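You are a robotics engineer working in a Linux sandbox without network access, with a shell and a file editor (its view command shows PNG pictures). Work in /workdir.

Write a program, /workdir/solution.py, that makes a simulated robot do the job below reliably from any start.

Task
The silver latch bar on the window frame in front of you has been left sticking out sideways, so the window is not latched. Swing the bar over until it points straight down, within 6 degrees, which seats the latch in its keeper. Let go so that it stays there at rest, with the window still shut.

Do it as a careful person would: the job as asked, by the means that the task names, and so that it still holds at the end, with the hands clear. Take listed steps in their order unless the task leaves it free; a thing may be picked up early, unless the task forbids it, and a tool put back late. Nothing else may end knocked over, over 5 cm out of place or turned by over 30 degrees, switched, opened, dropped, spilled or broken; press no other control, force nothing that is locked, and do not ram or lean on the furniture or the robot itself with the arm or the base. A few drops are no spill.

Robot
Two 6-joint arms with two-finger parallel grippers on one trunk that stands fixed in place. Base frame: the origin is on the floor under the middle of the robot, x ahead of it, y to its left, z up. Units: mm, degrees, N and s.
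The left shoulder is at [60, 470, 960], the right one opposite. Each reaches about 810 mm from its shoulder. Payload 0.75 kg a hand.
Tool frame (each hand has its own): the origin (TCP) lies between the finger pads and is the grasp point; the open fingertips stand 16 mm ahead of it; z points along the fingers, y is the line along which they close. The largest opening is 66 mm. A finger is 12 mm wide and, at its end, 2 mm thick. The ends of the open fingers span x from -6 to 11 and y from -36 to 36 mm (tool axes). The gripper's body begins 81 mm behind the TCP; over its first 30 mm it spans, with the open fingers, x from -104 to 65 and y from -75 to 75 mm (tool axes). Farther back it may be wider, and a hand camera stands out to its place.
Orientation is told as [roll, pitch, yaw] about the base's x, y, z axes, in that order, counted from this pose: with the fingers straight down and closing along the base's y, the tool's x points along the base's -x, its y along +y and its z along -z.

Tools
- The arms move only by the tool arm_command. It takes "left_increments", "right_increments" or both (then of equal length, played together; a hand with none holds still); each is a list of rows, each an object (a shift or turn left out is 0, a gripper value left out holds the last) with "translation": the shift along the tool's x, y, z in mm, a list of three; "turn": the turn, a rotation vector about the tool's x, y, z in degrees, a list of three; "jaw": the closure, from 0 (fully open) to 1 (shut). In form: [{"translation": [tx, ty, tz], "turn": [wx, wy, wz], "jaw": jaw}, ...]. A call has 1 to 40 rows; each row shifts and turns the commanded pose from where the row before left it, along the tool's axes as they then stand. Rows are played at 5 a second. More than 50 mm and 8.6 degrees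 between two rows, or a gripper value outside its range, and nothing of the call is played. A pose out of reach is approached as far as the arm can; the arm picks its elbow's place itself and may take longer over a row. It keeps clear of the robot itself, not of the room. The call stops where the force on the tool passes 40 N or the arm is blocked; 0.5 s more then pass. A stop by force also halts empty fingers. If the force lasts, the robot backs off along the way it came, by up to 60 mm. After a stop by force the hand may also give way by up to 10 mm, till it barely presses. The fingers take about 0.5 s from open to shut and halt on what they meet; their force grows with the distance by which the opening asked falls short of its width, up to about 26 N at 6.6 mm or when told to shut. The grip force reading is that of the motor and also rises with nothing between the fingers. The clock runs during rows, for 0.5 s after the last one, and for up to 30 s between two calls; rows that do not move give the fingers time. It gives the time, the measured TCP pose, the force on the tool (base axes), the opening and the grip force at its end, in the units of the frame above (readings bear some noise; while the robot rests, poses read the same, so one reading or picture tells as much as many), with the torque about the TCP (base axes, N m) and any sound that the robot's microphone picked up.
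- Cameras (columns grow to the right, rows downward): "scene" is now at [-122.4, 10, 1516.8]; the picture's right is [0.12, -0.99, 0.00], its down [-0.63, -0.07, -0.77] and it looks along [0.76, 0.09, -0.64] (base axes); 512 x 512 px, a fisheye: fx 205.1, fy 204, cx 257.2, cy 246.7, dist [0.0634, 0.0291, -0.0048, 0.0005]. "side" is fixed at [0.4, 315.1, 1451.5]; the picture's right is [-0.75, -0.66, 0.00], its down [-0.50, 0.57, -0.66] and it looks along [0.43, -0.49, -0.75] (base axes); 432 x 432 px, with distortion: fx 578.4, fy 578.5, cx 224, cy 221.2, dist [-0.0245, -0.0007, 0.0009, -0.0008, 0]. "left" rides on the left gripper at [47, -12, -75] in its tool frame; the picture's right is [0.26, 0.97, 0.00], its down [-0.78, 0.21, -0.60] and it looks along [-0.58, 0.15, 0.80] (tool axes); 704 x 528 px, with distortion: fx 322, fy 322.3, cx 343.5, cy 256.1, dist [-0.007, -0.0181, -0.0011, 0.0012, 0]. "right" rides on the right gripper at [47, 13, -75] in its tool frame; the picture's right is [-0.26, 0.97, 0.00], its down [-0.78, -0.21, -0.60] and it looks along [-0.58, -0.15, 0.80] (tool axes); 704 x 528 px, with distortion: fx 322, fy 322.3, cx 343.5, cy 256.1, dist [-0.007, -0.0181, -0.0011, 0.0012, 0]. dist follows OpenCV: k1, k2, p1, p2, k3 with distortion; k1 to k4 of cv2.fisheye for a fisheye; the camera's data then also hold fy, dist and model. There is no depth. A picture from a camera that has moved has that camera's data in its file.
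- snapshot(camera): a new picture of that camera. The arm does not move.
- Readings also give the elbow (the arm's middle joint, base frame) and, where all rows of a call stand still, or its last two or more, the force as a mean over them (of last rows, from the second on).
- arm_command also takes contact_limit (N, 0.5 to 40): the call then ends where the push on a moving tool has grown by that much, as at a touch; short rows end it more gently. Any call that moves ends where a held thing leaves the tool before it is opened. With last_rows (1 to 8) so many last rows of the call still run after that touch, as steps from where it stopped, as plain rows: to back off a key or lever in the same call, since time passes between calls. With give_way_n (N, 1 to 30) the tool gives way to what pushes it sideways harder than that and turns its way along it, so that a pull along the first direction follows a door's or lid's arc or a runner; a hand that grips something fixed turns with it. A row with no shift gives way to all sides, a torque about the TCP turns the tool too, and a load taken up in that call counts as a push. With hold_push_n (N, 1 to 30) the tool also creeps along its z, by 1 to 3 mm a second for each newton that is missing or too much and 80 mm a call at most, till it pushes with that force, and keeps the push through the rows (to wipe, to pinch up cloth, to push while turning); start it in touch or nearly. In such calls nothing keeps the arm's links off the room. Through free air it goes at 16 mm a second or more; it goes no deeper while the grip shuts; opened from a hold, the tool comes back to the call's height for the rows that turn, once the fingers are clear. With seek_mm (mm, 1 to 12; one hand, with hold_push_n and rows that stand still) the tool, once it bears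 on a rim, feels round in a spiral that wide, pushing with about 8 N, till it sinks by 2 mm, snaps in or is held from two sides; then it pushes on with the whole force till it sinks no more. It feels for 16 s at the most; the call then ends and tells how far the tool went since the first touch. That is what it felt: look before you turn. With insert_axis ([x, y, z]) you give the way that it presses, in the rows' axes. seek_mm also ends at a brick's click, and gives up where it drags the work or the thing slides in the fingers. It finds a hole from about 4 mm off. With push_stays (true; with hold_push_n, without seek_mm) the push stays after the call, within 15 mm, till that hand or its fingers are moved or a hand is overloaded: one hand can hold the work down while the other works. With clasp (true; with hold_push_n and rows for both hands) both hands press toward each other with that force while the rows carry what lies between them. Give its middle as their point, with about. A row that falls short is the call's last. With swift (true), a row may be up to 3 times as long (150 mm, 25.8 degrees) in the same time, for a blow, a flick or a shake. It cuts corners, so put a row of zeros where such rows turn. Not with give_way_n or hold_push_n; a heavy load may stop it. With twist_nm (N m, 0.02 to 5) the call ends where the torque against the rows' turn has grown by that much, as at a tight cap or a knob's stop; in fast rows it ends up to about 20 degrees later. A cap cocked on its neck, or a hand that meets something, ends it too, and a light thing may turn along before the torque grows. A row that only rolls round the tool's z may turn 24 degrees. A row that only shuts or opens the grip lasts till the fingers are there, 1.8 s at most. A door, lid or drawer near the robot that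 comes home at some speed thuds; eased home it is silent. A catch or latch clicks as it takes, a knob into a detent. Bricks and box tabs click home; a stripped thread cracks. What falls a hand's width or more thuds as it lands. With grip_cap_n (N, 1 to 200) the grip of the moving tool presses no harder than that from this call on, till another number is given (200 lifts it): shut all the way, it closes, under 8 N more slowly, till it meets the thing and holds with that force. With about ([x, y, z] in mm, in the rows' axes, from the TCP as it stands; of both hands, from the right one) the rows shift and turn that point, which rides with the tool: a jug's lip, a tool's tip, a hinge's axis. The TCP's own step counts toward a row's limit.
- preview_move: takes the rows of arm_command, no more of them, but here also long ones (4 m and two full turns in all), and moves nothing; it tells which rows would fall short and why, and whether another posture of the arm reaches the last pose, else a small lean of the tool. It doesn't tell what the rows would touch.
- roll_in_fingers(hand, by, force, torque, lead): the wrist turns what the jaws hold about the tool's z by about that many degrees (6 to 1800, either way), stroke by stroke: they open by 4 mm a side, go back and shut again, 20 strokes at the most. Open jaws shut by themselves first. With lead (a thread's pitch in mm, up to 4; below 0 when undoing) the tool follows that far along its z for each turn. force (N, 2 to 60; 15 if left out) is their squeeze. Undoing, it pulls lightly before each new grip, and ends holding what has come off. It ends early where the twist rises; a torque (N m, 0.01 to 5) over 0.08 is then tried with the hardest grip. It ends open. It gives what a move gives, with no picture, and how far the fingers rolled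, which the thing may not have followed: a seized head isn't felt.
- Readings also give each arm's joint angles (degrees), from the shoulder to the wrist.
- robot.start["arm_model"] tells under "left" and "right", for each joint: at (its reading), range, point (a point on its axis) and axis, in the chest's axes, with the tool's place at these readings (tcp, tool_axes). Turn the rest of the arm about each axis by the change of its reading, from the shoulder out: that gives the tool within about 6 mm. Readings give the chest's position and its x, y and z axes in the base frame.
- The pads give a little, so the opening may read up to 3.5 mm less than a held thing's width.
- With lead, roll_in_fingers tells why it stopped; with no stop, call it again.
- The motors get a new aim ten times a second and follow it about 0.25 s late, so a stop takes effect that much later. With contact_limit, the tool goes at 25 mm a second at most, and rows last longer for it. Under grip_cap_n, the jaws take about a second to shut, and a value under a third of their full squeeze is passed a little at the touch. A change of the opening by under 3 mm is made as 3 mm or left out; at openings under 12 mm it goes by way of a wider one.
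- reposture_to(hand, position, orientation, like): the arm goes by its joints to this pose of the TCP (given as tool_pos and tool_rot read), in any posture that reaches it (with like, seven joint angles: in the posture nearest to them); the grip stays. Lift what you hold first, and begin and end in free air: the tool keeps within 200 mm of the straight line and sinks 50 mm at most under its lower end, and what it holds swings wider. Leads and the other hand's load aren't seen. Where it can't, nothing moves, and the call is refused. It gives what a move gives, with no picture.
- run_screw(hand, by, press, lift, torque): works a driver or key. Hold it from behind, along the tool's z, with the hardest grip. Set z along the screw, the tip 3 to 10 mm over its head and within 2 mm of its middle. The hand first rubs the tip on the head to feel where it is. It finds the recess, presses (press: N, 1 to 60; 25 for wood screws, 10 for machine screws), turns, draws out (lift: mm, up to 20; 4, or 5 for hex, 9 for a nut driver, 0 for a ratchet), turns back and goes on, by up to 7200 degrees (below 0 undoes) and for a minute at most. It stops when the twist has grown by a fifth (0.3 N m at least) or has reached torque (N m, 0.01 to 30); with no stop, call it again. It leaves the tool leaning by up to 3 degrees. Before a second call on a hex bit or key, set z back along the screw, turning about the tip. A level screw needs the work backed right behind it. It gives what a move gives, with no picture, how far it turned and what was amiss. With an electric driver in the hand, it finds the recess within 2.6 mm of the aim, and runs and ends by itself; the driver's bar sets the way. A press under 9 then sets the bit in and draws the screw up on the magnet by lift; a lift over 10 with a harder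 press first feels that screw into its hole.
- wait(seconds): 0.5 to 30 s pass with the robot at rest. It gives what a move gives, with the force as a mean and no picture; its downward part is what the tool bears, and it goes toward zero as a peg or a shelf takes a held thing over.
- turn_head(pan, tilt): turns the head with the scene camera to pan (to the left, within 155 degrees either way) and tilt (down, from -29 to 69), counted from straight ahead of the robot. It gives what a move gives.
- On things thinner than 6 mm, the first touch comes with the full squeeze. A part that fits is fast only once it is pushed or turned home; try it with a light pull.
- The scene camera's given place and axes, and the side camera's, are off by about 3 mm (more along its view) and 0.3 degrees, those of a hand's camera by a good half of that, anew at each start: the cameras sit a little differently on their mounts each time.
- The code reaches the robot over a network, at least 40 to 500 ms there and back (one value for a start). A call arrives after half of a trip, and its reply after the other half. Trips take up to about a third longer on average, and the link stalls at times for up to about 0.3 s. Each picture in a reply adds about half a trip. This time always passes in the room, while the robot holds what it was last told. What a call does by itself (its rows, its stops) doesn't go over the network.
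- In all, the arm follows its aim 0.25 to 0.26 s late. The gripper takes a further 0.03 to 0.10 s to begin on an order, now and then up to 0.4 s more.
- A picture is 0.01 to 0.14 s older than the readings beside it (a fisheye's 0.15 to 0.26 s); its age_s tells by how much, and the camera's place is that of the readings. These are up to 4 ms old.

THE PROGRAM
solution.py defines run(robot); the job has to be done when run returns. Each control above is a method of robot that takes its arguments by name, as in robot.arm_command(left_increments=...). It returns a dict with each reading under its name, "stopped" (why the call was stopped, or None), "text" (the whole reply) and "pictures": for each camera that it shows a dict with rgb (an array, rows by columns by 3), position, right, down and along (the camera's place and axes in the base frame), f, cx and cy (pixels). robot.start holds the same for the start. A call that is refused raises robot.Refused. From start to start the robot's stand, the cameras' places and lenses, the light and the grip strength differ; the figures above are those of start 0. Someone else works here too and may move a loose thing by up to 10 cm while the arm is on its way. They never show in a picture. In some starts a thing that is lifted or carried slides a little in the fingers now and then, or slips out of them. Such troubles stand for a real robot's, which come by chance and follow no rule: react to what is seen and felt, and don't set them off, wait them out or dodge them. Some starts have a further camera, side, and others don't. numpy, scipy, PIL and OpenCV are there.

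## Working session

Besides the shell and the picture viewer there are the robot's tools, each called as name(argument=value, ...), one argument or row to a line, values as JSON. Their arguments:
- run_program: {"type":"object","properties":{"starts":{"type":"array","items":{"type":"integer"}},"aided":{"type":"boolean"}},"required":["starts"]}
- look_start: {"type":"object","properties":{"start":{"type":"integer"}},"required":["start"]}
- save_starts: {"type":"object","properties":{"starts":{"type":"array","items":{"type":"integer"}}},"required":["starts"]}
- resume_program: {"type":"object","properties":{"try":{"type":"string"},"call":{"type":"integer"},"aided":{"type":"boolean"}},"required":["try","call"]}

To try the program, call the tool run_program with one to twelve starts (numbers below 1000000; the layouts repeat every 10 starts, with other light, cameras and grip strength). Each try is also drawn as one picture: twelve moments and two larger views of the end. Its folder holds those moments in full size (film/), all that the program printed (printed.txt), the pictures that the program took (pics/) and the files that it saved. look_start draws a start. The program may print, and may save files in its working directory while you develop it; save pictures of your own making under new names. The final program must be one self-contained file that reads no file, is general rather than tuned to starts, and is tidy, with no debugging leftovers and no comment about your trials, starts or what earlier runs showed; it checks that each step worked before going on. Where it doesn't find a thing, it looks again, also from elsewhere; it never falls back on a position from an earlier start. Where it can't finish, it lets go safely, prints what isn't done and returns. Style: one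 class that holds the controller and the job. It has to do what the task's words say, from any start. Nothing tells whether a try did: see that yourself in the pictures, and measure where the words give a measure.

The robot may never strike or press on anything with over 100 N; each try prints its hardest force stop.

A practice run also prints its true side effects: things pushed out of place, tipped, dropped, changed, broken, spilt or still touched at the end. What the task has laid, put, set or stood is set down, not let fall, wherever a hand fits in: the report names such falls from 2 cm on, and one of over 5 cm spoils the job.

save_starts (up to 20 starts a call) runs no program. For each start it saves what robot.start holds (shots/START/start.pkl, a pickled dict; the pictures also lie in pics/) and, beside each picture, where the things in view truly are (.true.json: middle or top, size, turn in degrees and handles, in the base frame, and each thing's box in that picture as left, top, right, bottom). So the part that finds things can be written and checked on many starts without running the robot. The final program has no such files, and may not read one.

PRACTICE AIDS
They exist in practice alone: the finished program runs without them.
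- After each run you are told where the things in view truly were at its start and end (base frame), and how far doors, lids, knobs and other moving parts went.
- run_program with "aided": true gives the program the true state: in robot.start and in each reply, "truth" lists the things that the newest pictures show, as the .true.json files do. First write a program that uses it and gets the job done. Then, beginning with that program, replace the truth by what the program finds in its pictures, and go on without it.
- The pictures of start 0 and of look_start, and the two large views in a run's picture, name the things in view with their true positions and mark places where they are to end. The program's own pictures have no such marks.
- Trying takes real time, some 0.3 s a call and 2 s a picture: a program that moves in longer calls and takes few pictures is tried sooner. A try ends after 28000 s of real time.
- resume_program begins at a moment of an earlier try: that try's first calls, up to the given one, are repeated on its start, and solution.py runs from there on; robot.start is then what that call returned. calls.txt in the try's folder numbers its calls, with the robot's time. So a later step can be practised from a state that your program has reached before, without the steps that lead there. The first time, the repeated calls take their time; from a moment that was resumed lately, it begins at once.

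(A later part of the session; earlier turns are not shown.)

View /workdir/dev/sides.png

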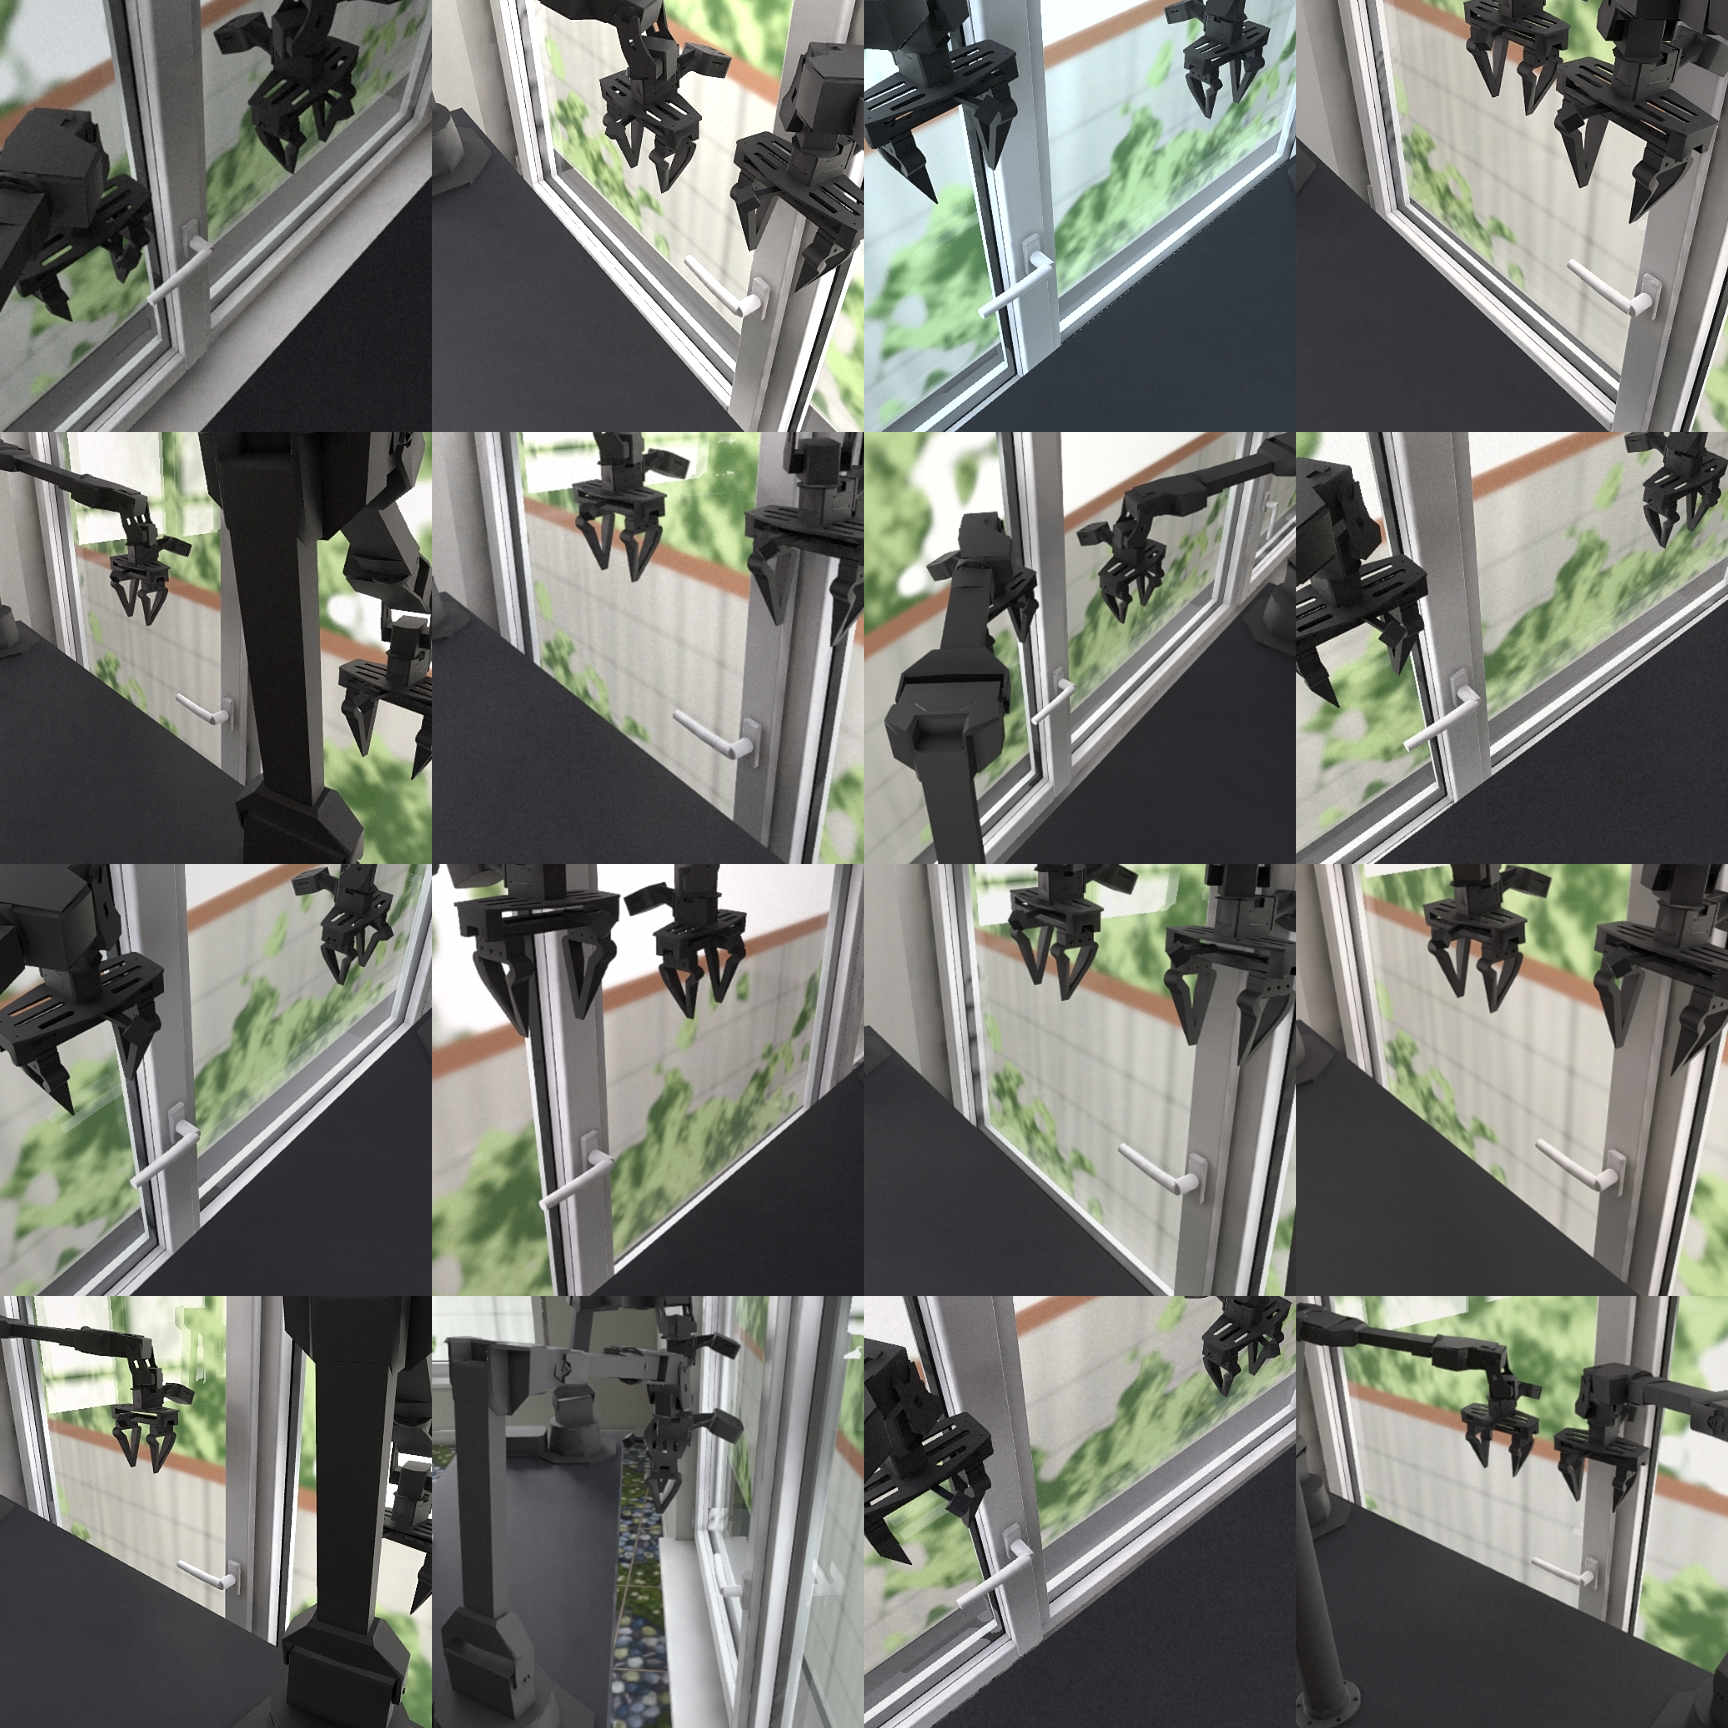

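View /workdir/dev/lefts.png

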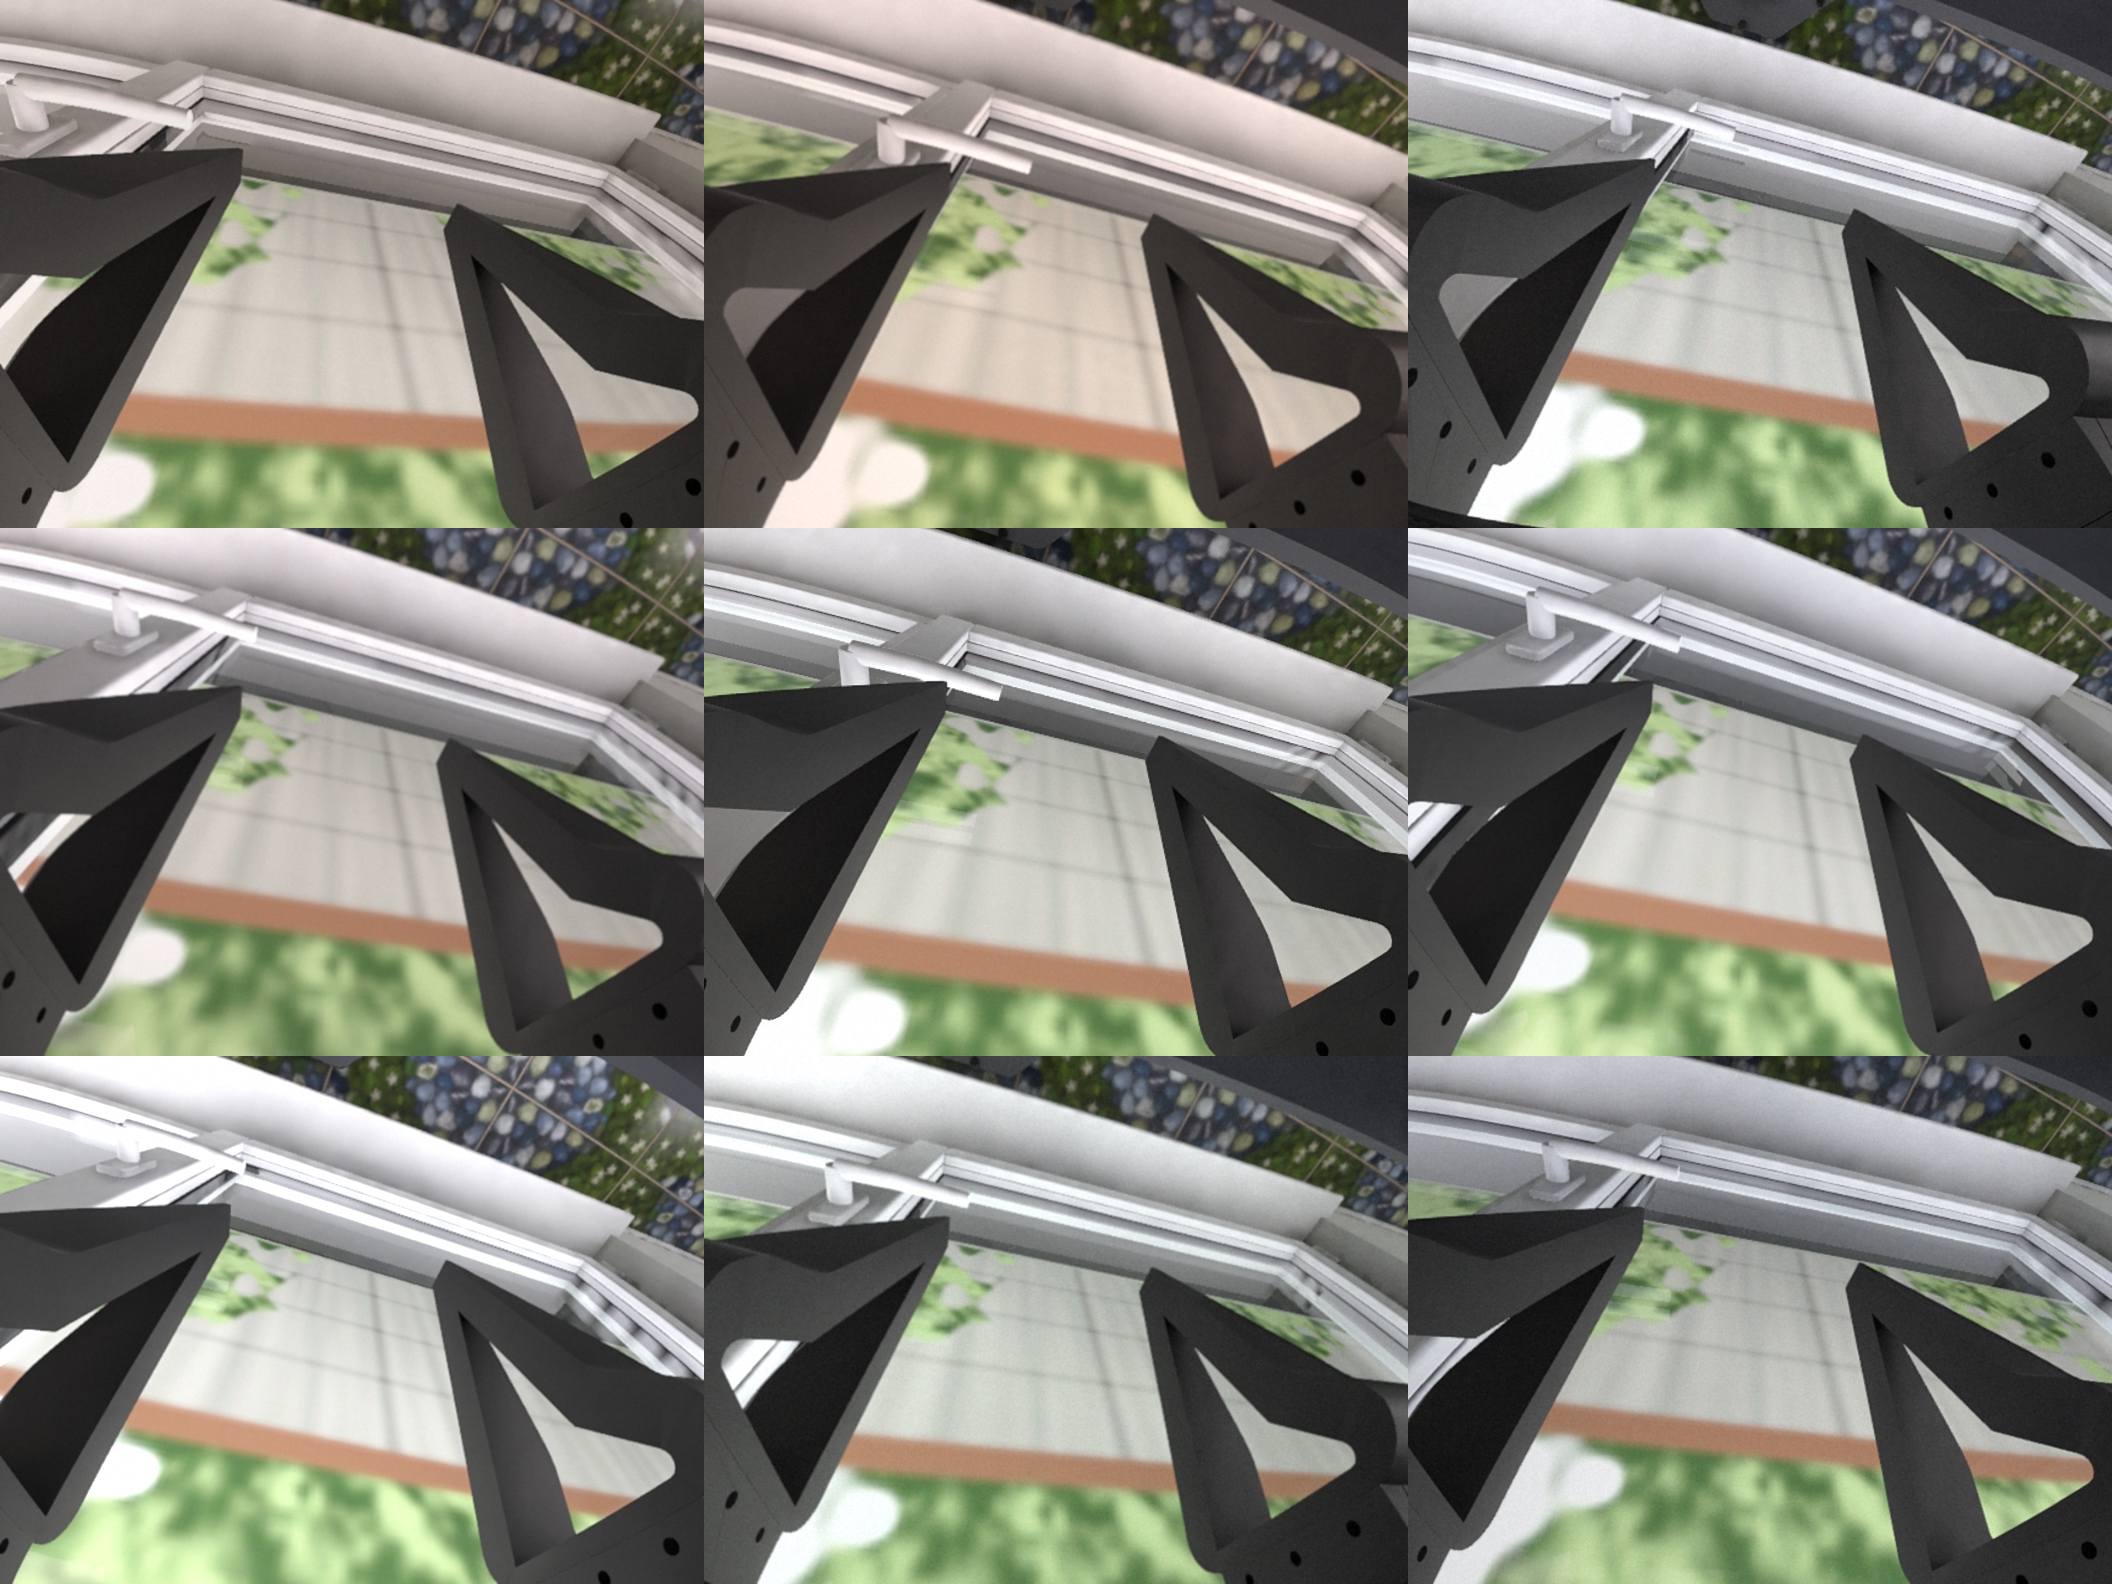

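```bash
cd /workdir; cat > dev/cam.py <<'E'
import numpy as np,cv2,pickle,json
def load(i): return pickle.load(open(f'/workdir/shots/{i}/start.pkl','rb'))
def truth(i): return json.load(open(f'/workdir/shots/{i}/pics/000_scene.true.json'))['things'][0]
def Rof(p): return np.array([p['right'],p['down'],p['along']],float)
def project(p,P):
    P=np.atleast_2d(np.asarray(P,float)); q=(P-np.asarray(p['position']))@Rof(p).T
    d=np.asarray(p['dist'],float)
    if p['model']=='fisheye':
        r=np.hypot(q[:,0],q[:,1])+1e-9; t=np.arctan2(r,q[:,2]); td=t*(1+d[0]*t**2+d[1]*t**4+d[2]*t**6+d[3]*t**8)
        x=q[:,0]/r*td;y=q[:,1]/r*td
    else:
        a=q[:,0]/q[:,2];b=q[:,1]/q[:,2];r2=a*a+b*b;k=1+d[0]*r2+d[1]*r2**2+d[4]*r2**3
        x=a*k+2*d[2]*a*b+d[3]*(r2+2*a*a);y=b*k+d[2]*(r2+2*b*b)+2*d[3]*a*b
    return np.c_[p['f']*x+p['cx'],p['fy']*y+p['cy']]
def ray(p,uv):
    uv=np.atleast_2d(np.asarray(uv,float)); K=np.array([[p['f'],0,p['cx']],[0,p['fy'],p['cy']],[0,0,1]])
    d=np.asarray(p['dist'],float)
    n=(cv2.fisheye.undistortPoints(uv[:,None],K,d) if p['model']=='fisheye' else cv2.undistortPoints(uv[:,None],K,d))[:,0]
    v=np.c_[n,np.ones(len(n))]@Rof(p); return v/np.linalg.norm(v,axis=1)[:,None]
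def rect(p,x,ys,zs):
    Y,Z=np.meshgrid(ys,zs); uv=project(p,np.c_[np.full(Y.size,x),Y.ravel(),Z.ravel()]).astype(np.float32)
    return cv2.remap(p['rgb'],uv[:,0].reshape(Y.shape),uv[:,1].reshape(Y.shape),cv2.INTER_CUBIC)
E
cat > dev/m3.py <<'E'
from cam import *
rows=[]
for xo in (42,0):
  ims=[]
  for i,c in ((2,'side'),(9,'side'),(10,'side'),(0,'scene')):
    d=load(i);p=d['pictures'][c];pv=np.array(truth(i)['pivot'])
    ys=pv[1]+np.arange(160,-80,-0.5);zs=pv[2]+np.arange(100,-160,-0.5)
    im=rect(p,pv[0]-xo,ys,zs).copy()
    for k in range(0,480,40): cv2.line(im,(k,0),(k,8 if k!=320 else 520),(255,0,0),1)
    for k in range(0,520,40): cv2.line(im,(0,k),(8 if k!=200 else 480,k),(255,0,0),1)
    ims.append(im)
  rows.append(np.hstack(ims))
cv2.imwrite('rect.png',np.vstack(rows)[:,:,::-1])
p=load(13)['pictures']['side']
cv2.imwrite('s13.png',cv2.resize(p['rgb'],None,fx=2.5,fy=2.5,interpolation=cv2.INTER_CUBIC)[:,:,::-1])
E
cd dev; python3 m3.py
```

```text
(no output)
```

View /workdir/dev/rect.png

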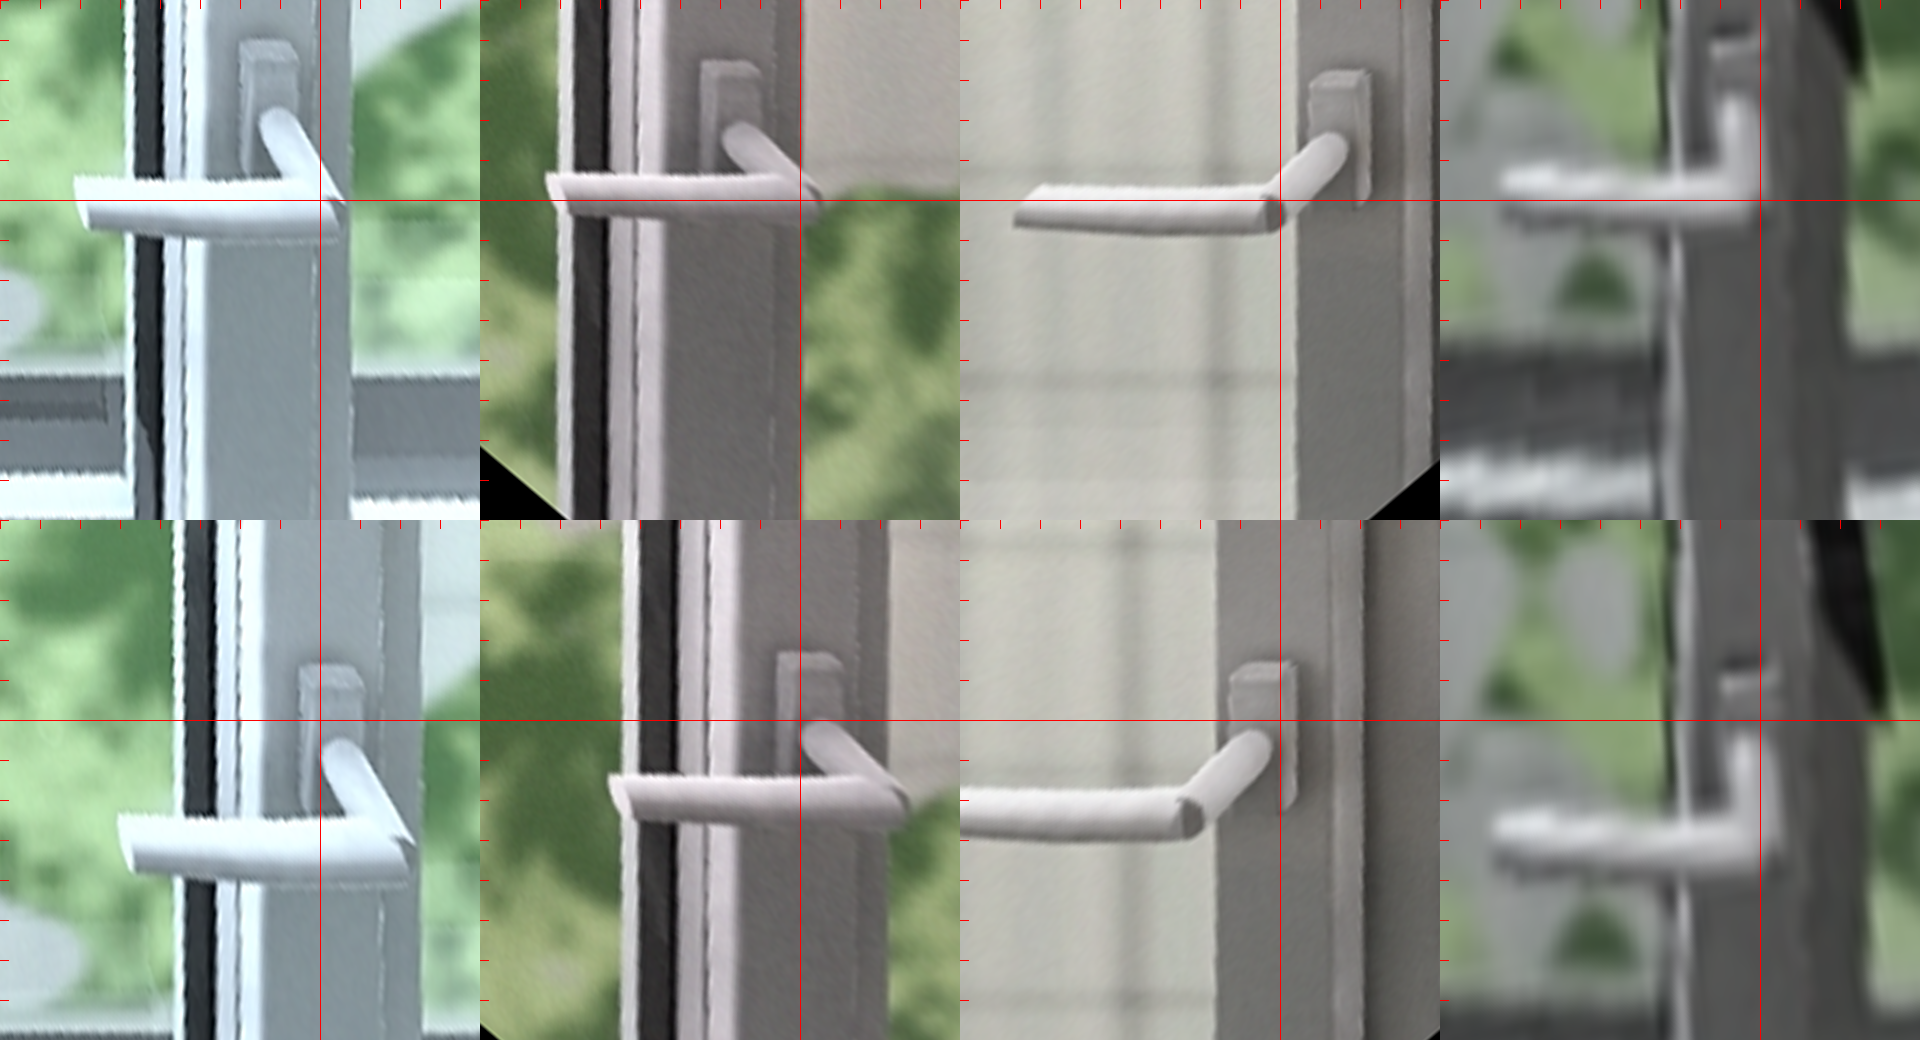

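View /workdir/dev/s13.png

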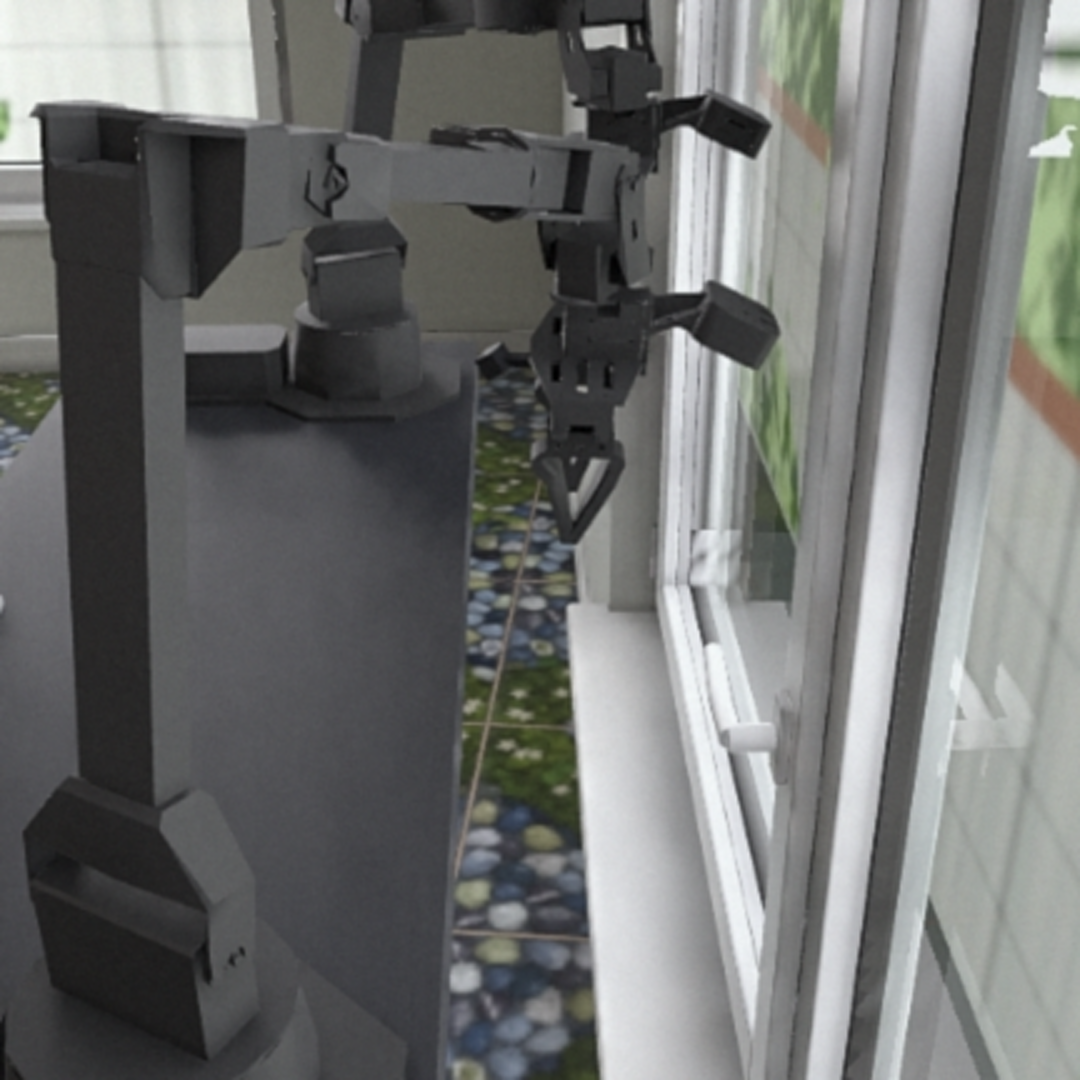

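```bash
cd /workdir/dev; cat > m4.py <<'E'
from cam import *
p=load(13)['pictures']['side']
def hit(p,uv,ax,val):
    r=ray(p,uv)[0];o=np.array(p['position']);return o+r*(val-o[ax])/r[ax]
for uv in ((472,400),(462,700),(442,1070)): print('plate',hit(p,np.array(uv)/2.5,2,833))
for z in (450,500,550):
  for uv in ((568,606),(598,1070),(656,612),(750,1060)): print('sill',z,hit(p,np.array(uv)/2.5,2,z).round())
p=load(2)['pictures']['side']
for uv in ((430,160),(100,425)): print('plate',hit(p,np.array(uv),2,833))
p=load(3)['pictures']['side']
for uv in ((2,157),(310,429)): print('plate',hit(p,np.array(uv),2,833))
# handle reflection in the glass
p=load(13)['pictures']['side']
print(hit(p,np.array((735,738))/2.5,2,768),hit(p,np.array((1015,730))/2.5,2,768))
p=load(0)['pictures']['side']
print('stile bottom',hit(p,(198,372),0,413))
E
python3 m4.py
```

```text
plate [175.80170794 429.19081126 833.        ]
plate [ 179.543244   -117.27337334  833.        ]
plate [ 178.00003808 -437.33599505  833.        ]
sill 450 [284. 678. 450.]
sill 450 [278. -88. 450.]
sill 450 [395. 658. 450.]
sill 450 [404. -82. 450.]
sill 500 [280. 590. 500.]
sill 500 [ 275. -134.  500.]
sill 500 [385. 572. 500.]
sill 500 [ 394. -128.  500.]
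sill 550 [276. 503. 550.]
sill 550 [ 271. -180.  550.]
sill 550 [376. 485. 550.]
sill 550 [ 384. -174.  550.]
plate [ 167.81685176 -461.13923743  833.        ]
plate [174.08417437 168.23820608 833.        ]
plate [153.06599251 488.54234341 833.        ]
plate [ 178.5567681 -199.1771009  833.       ]
[373.96675334 -75.39452435 768.        ] [580.67471884 -72.85849695 768.        ]
stile bottom [413.         -73.98226165 315.8399889 ]
```

```bash
cd /workdir/dev; cat > kin.py <<'E'
from cam import *
from scipy.spatial.transform import Rotation as Ro
from scipy.optimize import least_squares
M=load(0)['arm_model']['left']; CH=np.array([0,0,960.])
def fk(q,M=M,links=False):
    R=np.eye(3);t=np.zeros(3);pts=[]
    for i in range(7):
        a=np.array(M['axis'][i]);p=np.array(M['point'][i]);pts.append(R@p+t+CH)
        if np.linalg.norm(a)<.5: continue
        Q=Ro.from_rotvec(a/np.linalg.norm(a)*np.radians(q[i]-M['at'][i])).as_matrix()
        t=t+R@(p-Q@p);R=R@Q
    P=R@np.array(M['tcp'])+t+CH;RR=R@np.array(M['tool_axes']).T
    return (P,RR,pts) if links else (P,RR)
def ik(P,R,q0):
    def f(x):
        q=np.insert(x,2,0);p,r=fk(q);return np.r_[p-P,200*Ro.from_matrix(r@R.T).as_rotvec(),1e-3*(x-x0)]
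    x0=np.delete(np.array(q0,float),2);s=least_squares(f,x0);return np.insert(s.x,2,0),np.abs(s.fun[:6]).max()
def grip(pv,th,phi,t,r):
    th,phi,t=np.radians([th,phi,t])
    u=np.array([0,np.sin(th),-np.cos(th)])
    z=np.array([np.sin(t),-np.cos(t)*np.sin(phi),-np.cos(t)*np.cos(phi)])
    y=np.cross(u,z);y/=np.linalg.norm(y);y*=np.sign(y[0])
    return np.array(pv)+[-42,0,0]+r*u,np.c_[np.cross(y,z),y,z]
def box(xs,ys,zs): return np.array([[x,y,z] for x in np.linspace(*xs,4) for y in np.linspace(*ys,7) for z in np.linspace(*zs,3)])
BODY=np.vstack([box((-35,35),(-75,75),(-111,-81)),box((-111,-62),(-24,24),(-130,-88)),box((35,65),(-25,5),(-95,-65)),box((-30,30),(-35,35),(-210,-111))])
if __name__=='__main__':
  for pv in ((363,-74,768),(363,-24,768),(413,-74,768)):
    for t,p0,p1 in ((15,45,70),(20,45,70),(15,55,75)):
      q=[64,0,0,100,0,-25,0];print(pv,t,p0,p1)
      for th in (90,60,30,0,-8):
        phi=p0+(p1-p0)*(90-th)/90
        P,R=grip(pv,th,phi,t,88);q,e=ik(P,R,q);_,_,pts=fk(q,links=True)
        B=P+BODY@R.T
        glass=pv[0]+40-B[:,0].max()
        st=np.hypot(np.maximum(pv[0]-B[:,0],0),np.maximum(B[:,1]-pv[1]-28,0)).min()
        pl=np.hypot(np.maximum(B[:,0]-180,0),np.maximum(np.abs(B[:,2]-823)-10,0)).min()
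        F=np.linspace(pts[3],pts[5],20);fa=np.hypot(np.maximum(F[:,0]-180,0),np.maximum(np.abs(F[:,2]-823)-10,0)).min()-30
        print('  ',th,q.round(),round(e,1),'glass %.0f stile %.0f plate %.0f fore %.0f'%(glass,st,pl,fa))
E
python3 kin.py
```

```text
(363, -74, 768) 15 45 70
   90 [ 57.  37.   0. 112. -31. -18.  -8.] 0.0 glass 24 stile 79 plate 34 fore 84
   60 [ 56.  48.   0. 110. -23. -34.  -7.] 0.0 glass 27 stile 74 plate 40 fore 58
   30 [ 58.  59.   0. 101. -20. -43.  -1.] 0.0 glass 30 stile 61 plate 53 fore 48
   0 [ 60.  67.   0.  89. -18. -48.   7.] 0.0 glass 28 stile 39 plate 66 fore 39
   -8 [ 61.  69.   0.  86. -17. -49.  10.] 0.0 glass 27 stile 33 plate 69 fore 37
(363, -74, 768) 20 45 70
   90 [ 59.  37.   0. 113.  -8. -19. -33.] 0.0 glass 32 stile 89 plate 26 fore 69
   60 [ 59.  48.   0. 111. -10. -35. -18.] 0.0 glass 35 stile 81 plate 36 fore 42
   30 [ 60.  59.   0. 102. -10. -44.  -8.] 0.0 glass 39 stile 66 plate 37 fore 33
   0 [ 62.  67.   0.  90.  -8. -49.   3.] 0.0 glass 36 stile 45 plate 55 fore 25
   -8 [ 63.  69.   0.  87.  -8. -49.   6.] 0.0 glass 35 stile 38 plate 58 fore 23
(363, -74, 768) 15 55 75
   90 [ 55.  40.   0. 115. -26. -33. -18.] 0.0 glass 23 stile 101 plate 33 fore 70
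   60 [ 55.  51.   0. 111. -23. -46.  -9.] 0.0 glass 26 stile 92 plate 45 fore 55
   30 [ 57.  62.   0. 101. -20. -52.  -2.] 0.0 glass 29 stile 74 plate 57 fore 47
   0 [ 60.  70.   0.  88. -18. -54.   7.] 0.0 glass 28 stile 48 plate 75 fore 37
   -8 [ 60.  71.   0.  85. -17. -54.   9.] 0.0 glass 28 stile 41 plate 79 fore 35
(363, -24, 768) 15 45 70
   90 [ 52.  34.   0. 122. -32. -24. -12.] 0.0 glass 24 stile 79 plate 34 fore 84
   60 [ 51.  45.   0. 119. -26. -40.  -9.] 0.0 glass 27 stile 74 plate 40 fore 59
   30 [ 53.  57.   0. 111. -23. -51.  -3.] 0.0 glass 30 stile 61 plate 53 fore 52
   0 [ 56.  65.   0. 100. -20. -56.   6.] 0.0 glass 28 stile 39 plate 66 fore 45
   -8 [ 57.  66.   0.  97. -20. -57.   8.] 0.0 glass 27 stile 33 plate 69 fore 43
(363, -24, 768) 20 45 70
   90 [ 55.  34.   0. 123. -14. -25. -31.] 0.0 glass 32 stile 89 plate 26 fore 69
   60 [ 54.  46.   0. 120. -14. -42. -19.] 0.0 glass 35 stile 81 plate 36 fore 43
   30 [ 56.  57.   0. 112. -13. -52.  -8.] 0.0 glass 39 stile 66 plate 37 fore 36
   0 [ 59.  65.   0. 101. -11. -57.   3.] 0.0 glass 36 stile 45 plate 55 fore 31
   -8 [ 60.  66.   0.  98. -11. -58.   6.] 0.0 glass 35 stile 38 plate 58 fore 29
(363, -24, 768) 15 55 75
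   90 [ 50.  37.   0. 124. -29. -39. -20.] 0.0 glass 23 stile 101 plate 33 fore 70
   60 [ 50.  49.   0. 119. -26. -53. -12.] 0.0 glass 26 stile 92 plate 45 fore 56
   30 [ 52.  60.   0. 110. -23. -60.  -4.] 0.0 glass 29 stile 74 plate 57 fore 51
   0 [ 56.  67.   0.  99. -21. -62.   5.] 0.0 glass 28 stile 48 plate 75 fore 44
   -8 [ 57.  69.   0.  96. -20. -63.   8.] 0.0 glass 28 stile 41 plate 79 fore 42
(413, -74, 768) 15 45 70
   90 [ 51.  40.   0. 105. -53. -17.  10.] 0.0 glass 24 stile 79 plate 84 fore 127
   60 [ 50.  50.   0. 102. -36. -30.   2.] 0.0 glass 27 stile 74 plate 88 fore 104
   30 [ 52.  61.   0.  94. -30. -40.   6.] 0.0 glass 30 stile 61 plate 102 fore 90
   0 [ 54.  70.   0.  82. -27. -44.  13.] 0.0 glass 28 stile 39 plate 111 fore 77
   -8 [ 55.  71.   0.  78. -26. -45.  16.] 0.0 glass 27 stile 33 plate 114 fore 73
(413, -74, 768) 20 45 70
   90 [ 53.  40.   0. 106. -27. -16. -18.] 0.0 glass 32 stile 89 plate 76 fore 110
   60 [ 53.  50.   0. 104. -21. -31. -12.] 0.0 glass 35 stile 81 plate 82 fore 89
   30 [ 54.  61.   0.  95. -19. -40.  -3.] 0.0 glass 39 stile 66 plate 86 fore 76
   0 [ 57.  69.   0.  83. -17. -44.   8.] 0.0 glass 36 stile 45 plate 97 fore 63
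   -8 [ 57.  71.   0.  80. -16. -45.  11.] 0.0 glass 35 stile 38 plate 100 fore 60
(413, -74, 768) 15 55 75
   90 [ 49.  43.   0. 108. -39. -31.  -9.] 0.0 glass 23 stile 101 plate 83 fore 117
   60 [ 49.  53.   0. 103. -33. -42.  -3.] 0.0 glass 26 stile 92 plate 90 fore 99
   30 [ 51.  64.   0.  93. -29. -48.   4.] 0.0 glass 29 stile 74 plate 104 fore 87
   0 [ 54.  72.   0.  81. -26. -50.  12.] 0.0 glass 28 stile 48 plate 117 fore 74
   -8 [ 55.  74.   0.  77. -25. -50.  15.] 0.0 glass 28 stile 41 plate 117 fore 70
```

```bash
cd /workdir; cat > dev/base.py <<'E'
import numpy as np, pickle
from scipy.spatial.transform import Rotation as Ro
R0=np.diag([-1.,1,-1])
def rot(rpy): return Ro.from_euler('xyz',rpy,degrees=True).as_matrix()@R0
def rpy(R): return Ro.from_matrix(R@R0).as_euler('xyz',degrees=True)
def grip(pv,th,phi,t,r,thr=None):
    th,phi,t=np.radians([th,phi,t])
    u=np.array([0,np.sin(th),-np.cos(th)])
    z=np.array([np.sin(t),-np.cos(t)*np.sin(phi),-np.cos(t)*np.cos(phi)])
    y=np.cross(u,z);y/=np.linalg.norm(y);y*=np.sign(y[0])
    return np.array(pv)+[-42,0,0]+r*u,np.c_[np.cross(y,z),y,z]
class X:
    def __init__(s,robot):
        s.r=robot;s.last=robot.start;s.log=[];s.cmd={h:s.pose(h) for h in('left','right')}
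    def pose(s,h): return np.array(s.last[h+'_tool_pos']),rot(s.last[h+'_tool_rot'])
    def rep(s,tag,h,rep):
        s.last=rep;s.log.append((tag,rep,dict(s.cmd)));P,R=s.pose(h);C,CR=s.cmd[h]
        tr=[(t['name'][12:],t['now']) for t in rep.get('truth',[]) if 'now' in t] if not isinstance(rep.get('truth'),dict) else [(t['name'][12:],t['now']) for t in rep['truth']['things']]
        print(tag,'t',rep['clock'],'pos',P,'err',(P-C).round(1),np.degrees(Ro.from_matrix(R@CR.T).as_rotvec()).round(1),'F',rep[h+'_ft_force'],'gap',rep[h+'_finger_gap'],rep[h+'_gripper_force'],'q',rep[h+'_joint angles'],'stop',rep['stopped'],list(rep['pictures']),tr)
    def path(s,h,poses,jaw=None,tag='',step=20,dstep=5,**kw):
        P,R=s.cmd[h];rows=[]
        for P1,R1 in poses:
            w=Ro.from_matrix(R.T@R1).as_rotvec();n=int(max(1,np.ceil(np.linalg.norm(P1-P)/step),np.ceil(np.degrees(np.linalg.norm(w))/dstep)))
            d=(P1-P)/n
            for k in range(n):
                row={'translation':(R.T@d).tolist(),'turn':np.degrees(w/n).tolist()}
                if jaw is not None: row['jaw']=jaw
                rows.append(row);P=P+d;R=R@Ro.from_rotvec(w/n).as_matrix()
        s.cmd[h]=(P,R)
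        s.rep(tag,h,s.r.arm_command(**{h+'_increments':rows},**kw))
    def snap(s,c,tag):
        r=s.r.snapshot(camera=c);s.log.append((tag,r,dict(s.cmd)));return r
    def save(s): pickle.dump(s.log,open('log.pkl','wb'))
E
cat dev/base.py > solution.py; cat >> solution.py <<'E'
def run(robot):
    x=X(robot)
    print(robot.start['truth'])
    T=robot.start['truth'];T=T['things'] if isinstance(T,dict) else T
    pv=np.array([t for t in T if 'handle' in t['name']][0]['pivot'])
    try:
        x.path('left',[(np.array([190,140,1000.]),rot([0,0,-35]))],tag='L look')
        print(x.last['text'])
        x.path('left',[x.cmd['left']],tag='L zero')
        x.path('left',[x.cmd['left']],tag='L zero')
        x.path('right',[(np.array([190,-230,1000.]),rot([0,0,45]))],tag='R look')
        r=robot.turn_head(pan=0,tilt=55);print(r['text'],list(r['pictures']))
        x.snap('scene','scene')
        G,R=grip(pv,90,52,18,88)
        S=G-150*R[:,2]+[0,0,30]
        x.cmd['left']=(S,R)
        r=robot.reposture_to(hand='left',position=S.tolist(),orientation=rpy(R).tolist(),like=[50,25,0,130,-15,-30,-25])
        print(r['text']);x.rep('repost','left',r)
        x.path('left',[(S,R)],tag='L zero')
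        x.path('left',[(G-100*R[:,2],R)],tag='100')
        x.path('left',[(G-50*R[:,2],R)],tag='50')
        x.path('left',[(G,R)],tag='0',step=10)
        x.path('left',[(G,R)]*4,jaw=1,tag='close')
        print(x.last['text'])
        for th in range(80,-21,-10):
            phi=52+20*(90-th)/90
            x.path('left',[grip(pv+[3,0,0],th,phi,18,88)],tag='th %d'%th,step=5,dstep=2)
            if x.last['stopped']: print(x.last['text']);break
        print(x.last['text'])
    finally: x.save()
E
```

```text
(no output)
```

run_program(
  starts=[2],
  aided=true,
)

```text
start 2: the program ran to its end; ended at 36 s after 23 calls; force stops 0; side effects: wide window handle1 is still touched; picture: runs/002_start2/film.png
truly, at the start (base frame, mm): left window handle middle [329.0, -33.0, 768.0], turned to 90.0 degrees (shut 0.0, open 90.0); left window sash middle [405.0, 370.0, 1165.0], turned to 0.0 degrees (shut 0.0, open 80.0)
truly, at the end (base frame, mm): left window handle middle [329.0, -65.0, 728.0], turned to 14.0 degrees (shut 0.0, open 90.0)
truly, parts that move: left window handle turns from 0 (shut) to 90 (open) degrees: 90 at the start, 14 to 90 on the way, 14 at the end; left window sash turns from 0 (shut) to 80 (open) degrees: 0 at the start, 0 to 0 on the way, 0 at the end
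] [('handle', 68.1)]
th 50 t 25.6 pos [318.5  -0.9 706.6] err [-5.5  5.7 -4.8] [ 1.9 -1.6 -1.9] F [-11.9, 20.5, 19.3] gap 12.5 32.9 q [56.9, 53.7, 0.0, 109.2, -16.9, -44.6, -13.4] stop None [] [('handle', 59.3)]
th 40 t 27.1 pos [318.8 -10.3 694.1] err [-5.2  7.1 -6.5] [ 2.4 -2.  -1.9] F [-11.0, 20.9, 18.2] gap 12.2 32.5 q [57.5, 57.3, 0.0, 106.1, -15.9, -46.8, -11.0] stop None [] [('handle', 51.1)]
th 30 t 28.6 pos [319.2 -21.6 682.4] err [-4.8  8.4 -9.4] [ 2.8 -2.1 -1.9] F [-10.0, 22.8, 18.6] gap 11.9 33.4 q [58.1, 60.7, 0.0, 102.3, -15.6, -48.2, -7.9] stop None [] [('handle', 42.5)]
th 20 t 30.4 pos [319.8 -33.6 673.6] err [ -4.2  10.3 -11.7] [ 3.  -2.4 -1.7] F [-10.2, 23.1, 16.9] gap 11.6 33.5 q [58.8, 63.9, 0.0, 98.6, -14.9, -49.5, -5.3] stop None [] [('handle', 34.9)]
th 10 t 31.9 pos [320.4 -46.7 666.3] err [ -3.6  12.  -15. ] [ 3.4 -2.6 -1.5] F [-9.2, 24.1, 17.5] gap 11.6 33.1 q [59.6, 66.7, 0.0, 94.6, -13.9, -50.2, -2.4] stop None [] [('handle', 27.2)]
th 0 t 33.4 pos [320.9 -59.5 661.4] err [ -3.1  14.5 -18.6] [ 3.9 -2.6 -1.2] F [-9.3, 25.5, 16.3] gap 11.9 33.5 q [60.4, 69.2, 0.0, 90.7, -13.1, -50.3, 0.8] stop None [] [('handle', 20.1)]
th -10 t 35.0 pos [321.3 -71.2 658.7] err [ -2.7  18.1 -22.6] [ 4.6 -2.7 -1.2] F [-11.4, 28.3, 12.5] gap 12.2 33.2 q [61.0, 71.1, 0.0, 87.3, -12.7, -50.3, 4.1] stop None [] [('handle', 14.1)]
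th -20 t 35.9 pos [321.3 -71.4 658.7] err [ -2.7  32.7 -26.6] [ 7.7 -5.5 -1.8] F [-7.8, 24.1, 10.9] gap 12.2 32.3 q [61.1, 71.1, 0.0, 87.2, -12.5, -50.3, 4.1] stop None [] [('handle', 14.0)]
clock: 35.9
left_tool_pos: [321.3, -71.4, 658.7]
left_tool_rot: [1.9, -71.6, -73.2]
left_ft_force: [-7.8, 24.1, 10.9]
left_wrist_torque: [-0.04, -1.2, -0.45]
left_finger_gap: 12.2
left_gripper_force: 32.3
left_joint angles: [61.1, 71.1, 0.0, 87.2, -12.5, -50.3, 4.1]
left_elbow: [207.1, 205.1, 1001.1]
left hand out of reach, approached as far as the arm can: row 1 (row 1: joint 2 at its end (1 is at the shoulder); short by 4.0 mm and 1.0 degrees)
right_tool_pos: [190.0, -230.8, 1000.4]
right_tool_rot: [-0.4, 0.1, 44.7]
right_ft_force: [-1.0, -2.4, -0.5]
right_wrist_torque: [0.05, -0.03, -0.04]
right_finger_gap: 66.0
right_gripper_force: 0.0
right_joint angles: [61.7, -14.9, 0.0, 117.5, -0.4, 77.7, 17.1]
right_elbow: [51.0, -487.0, 1265.0]
left joints allow a turn about the tool's z of: [180.0, -160.0]
chest position: [0.0, 0.2, 959.9]
chest axes: [[1.0, 0.0, 0.0001], [0.0, 1.0, -0.0003], [-0.0001, 0.0003, 1.0]]
head pan, tilt: [0.1, 55.1]
```

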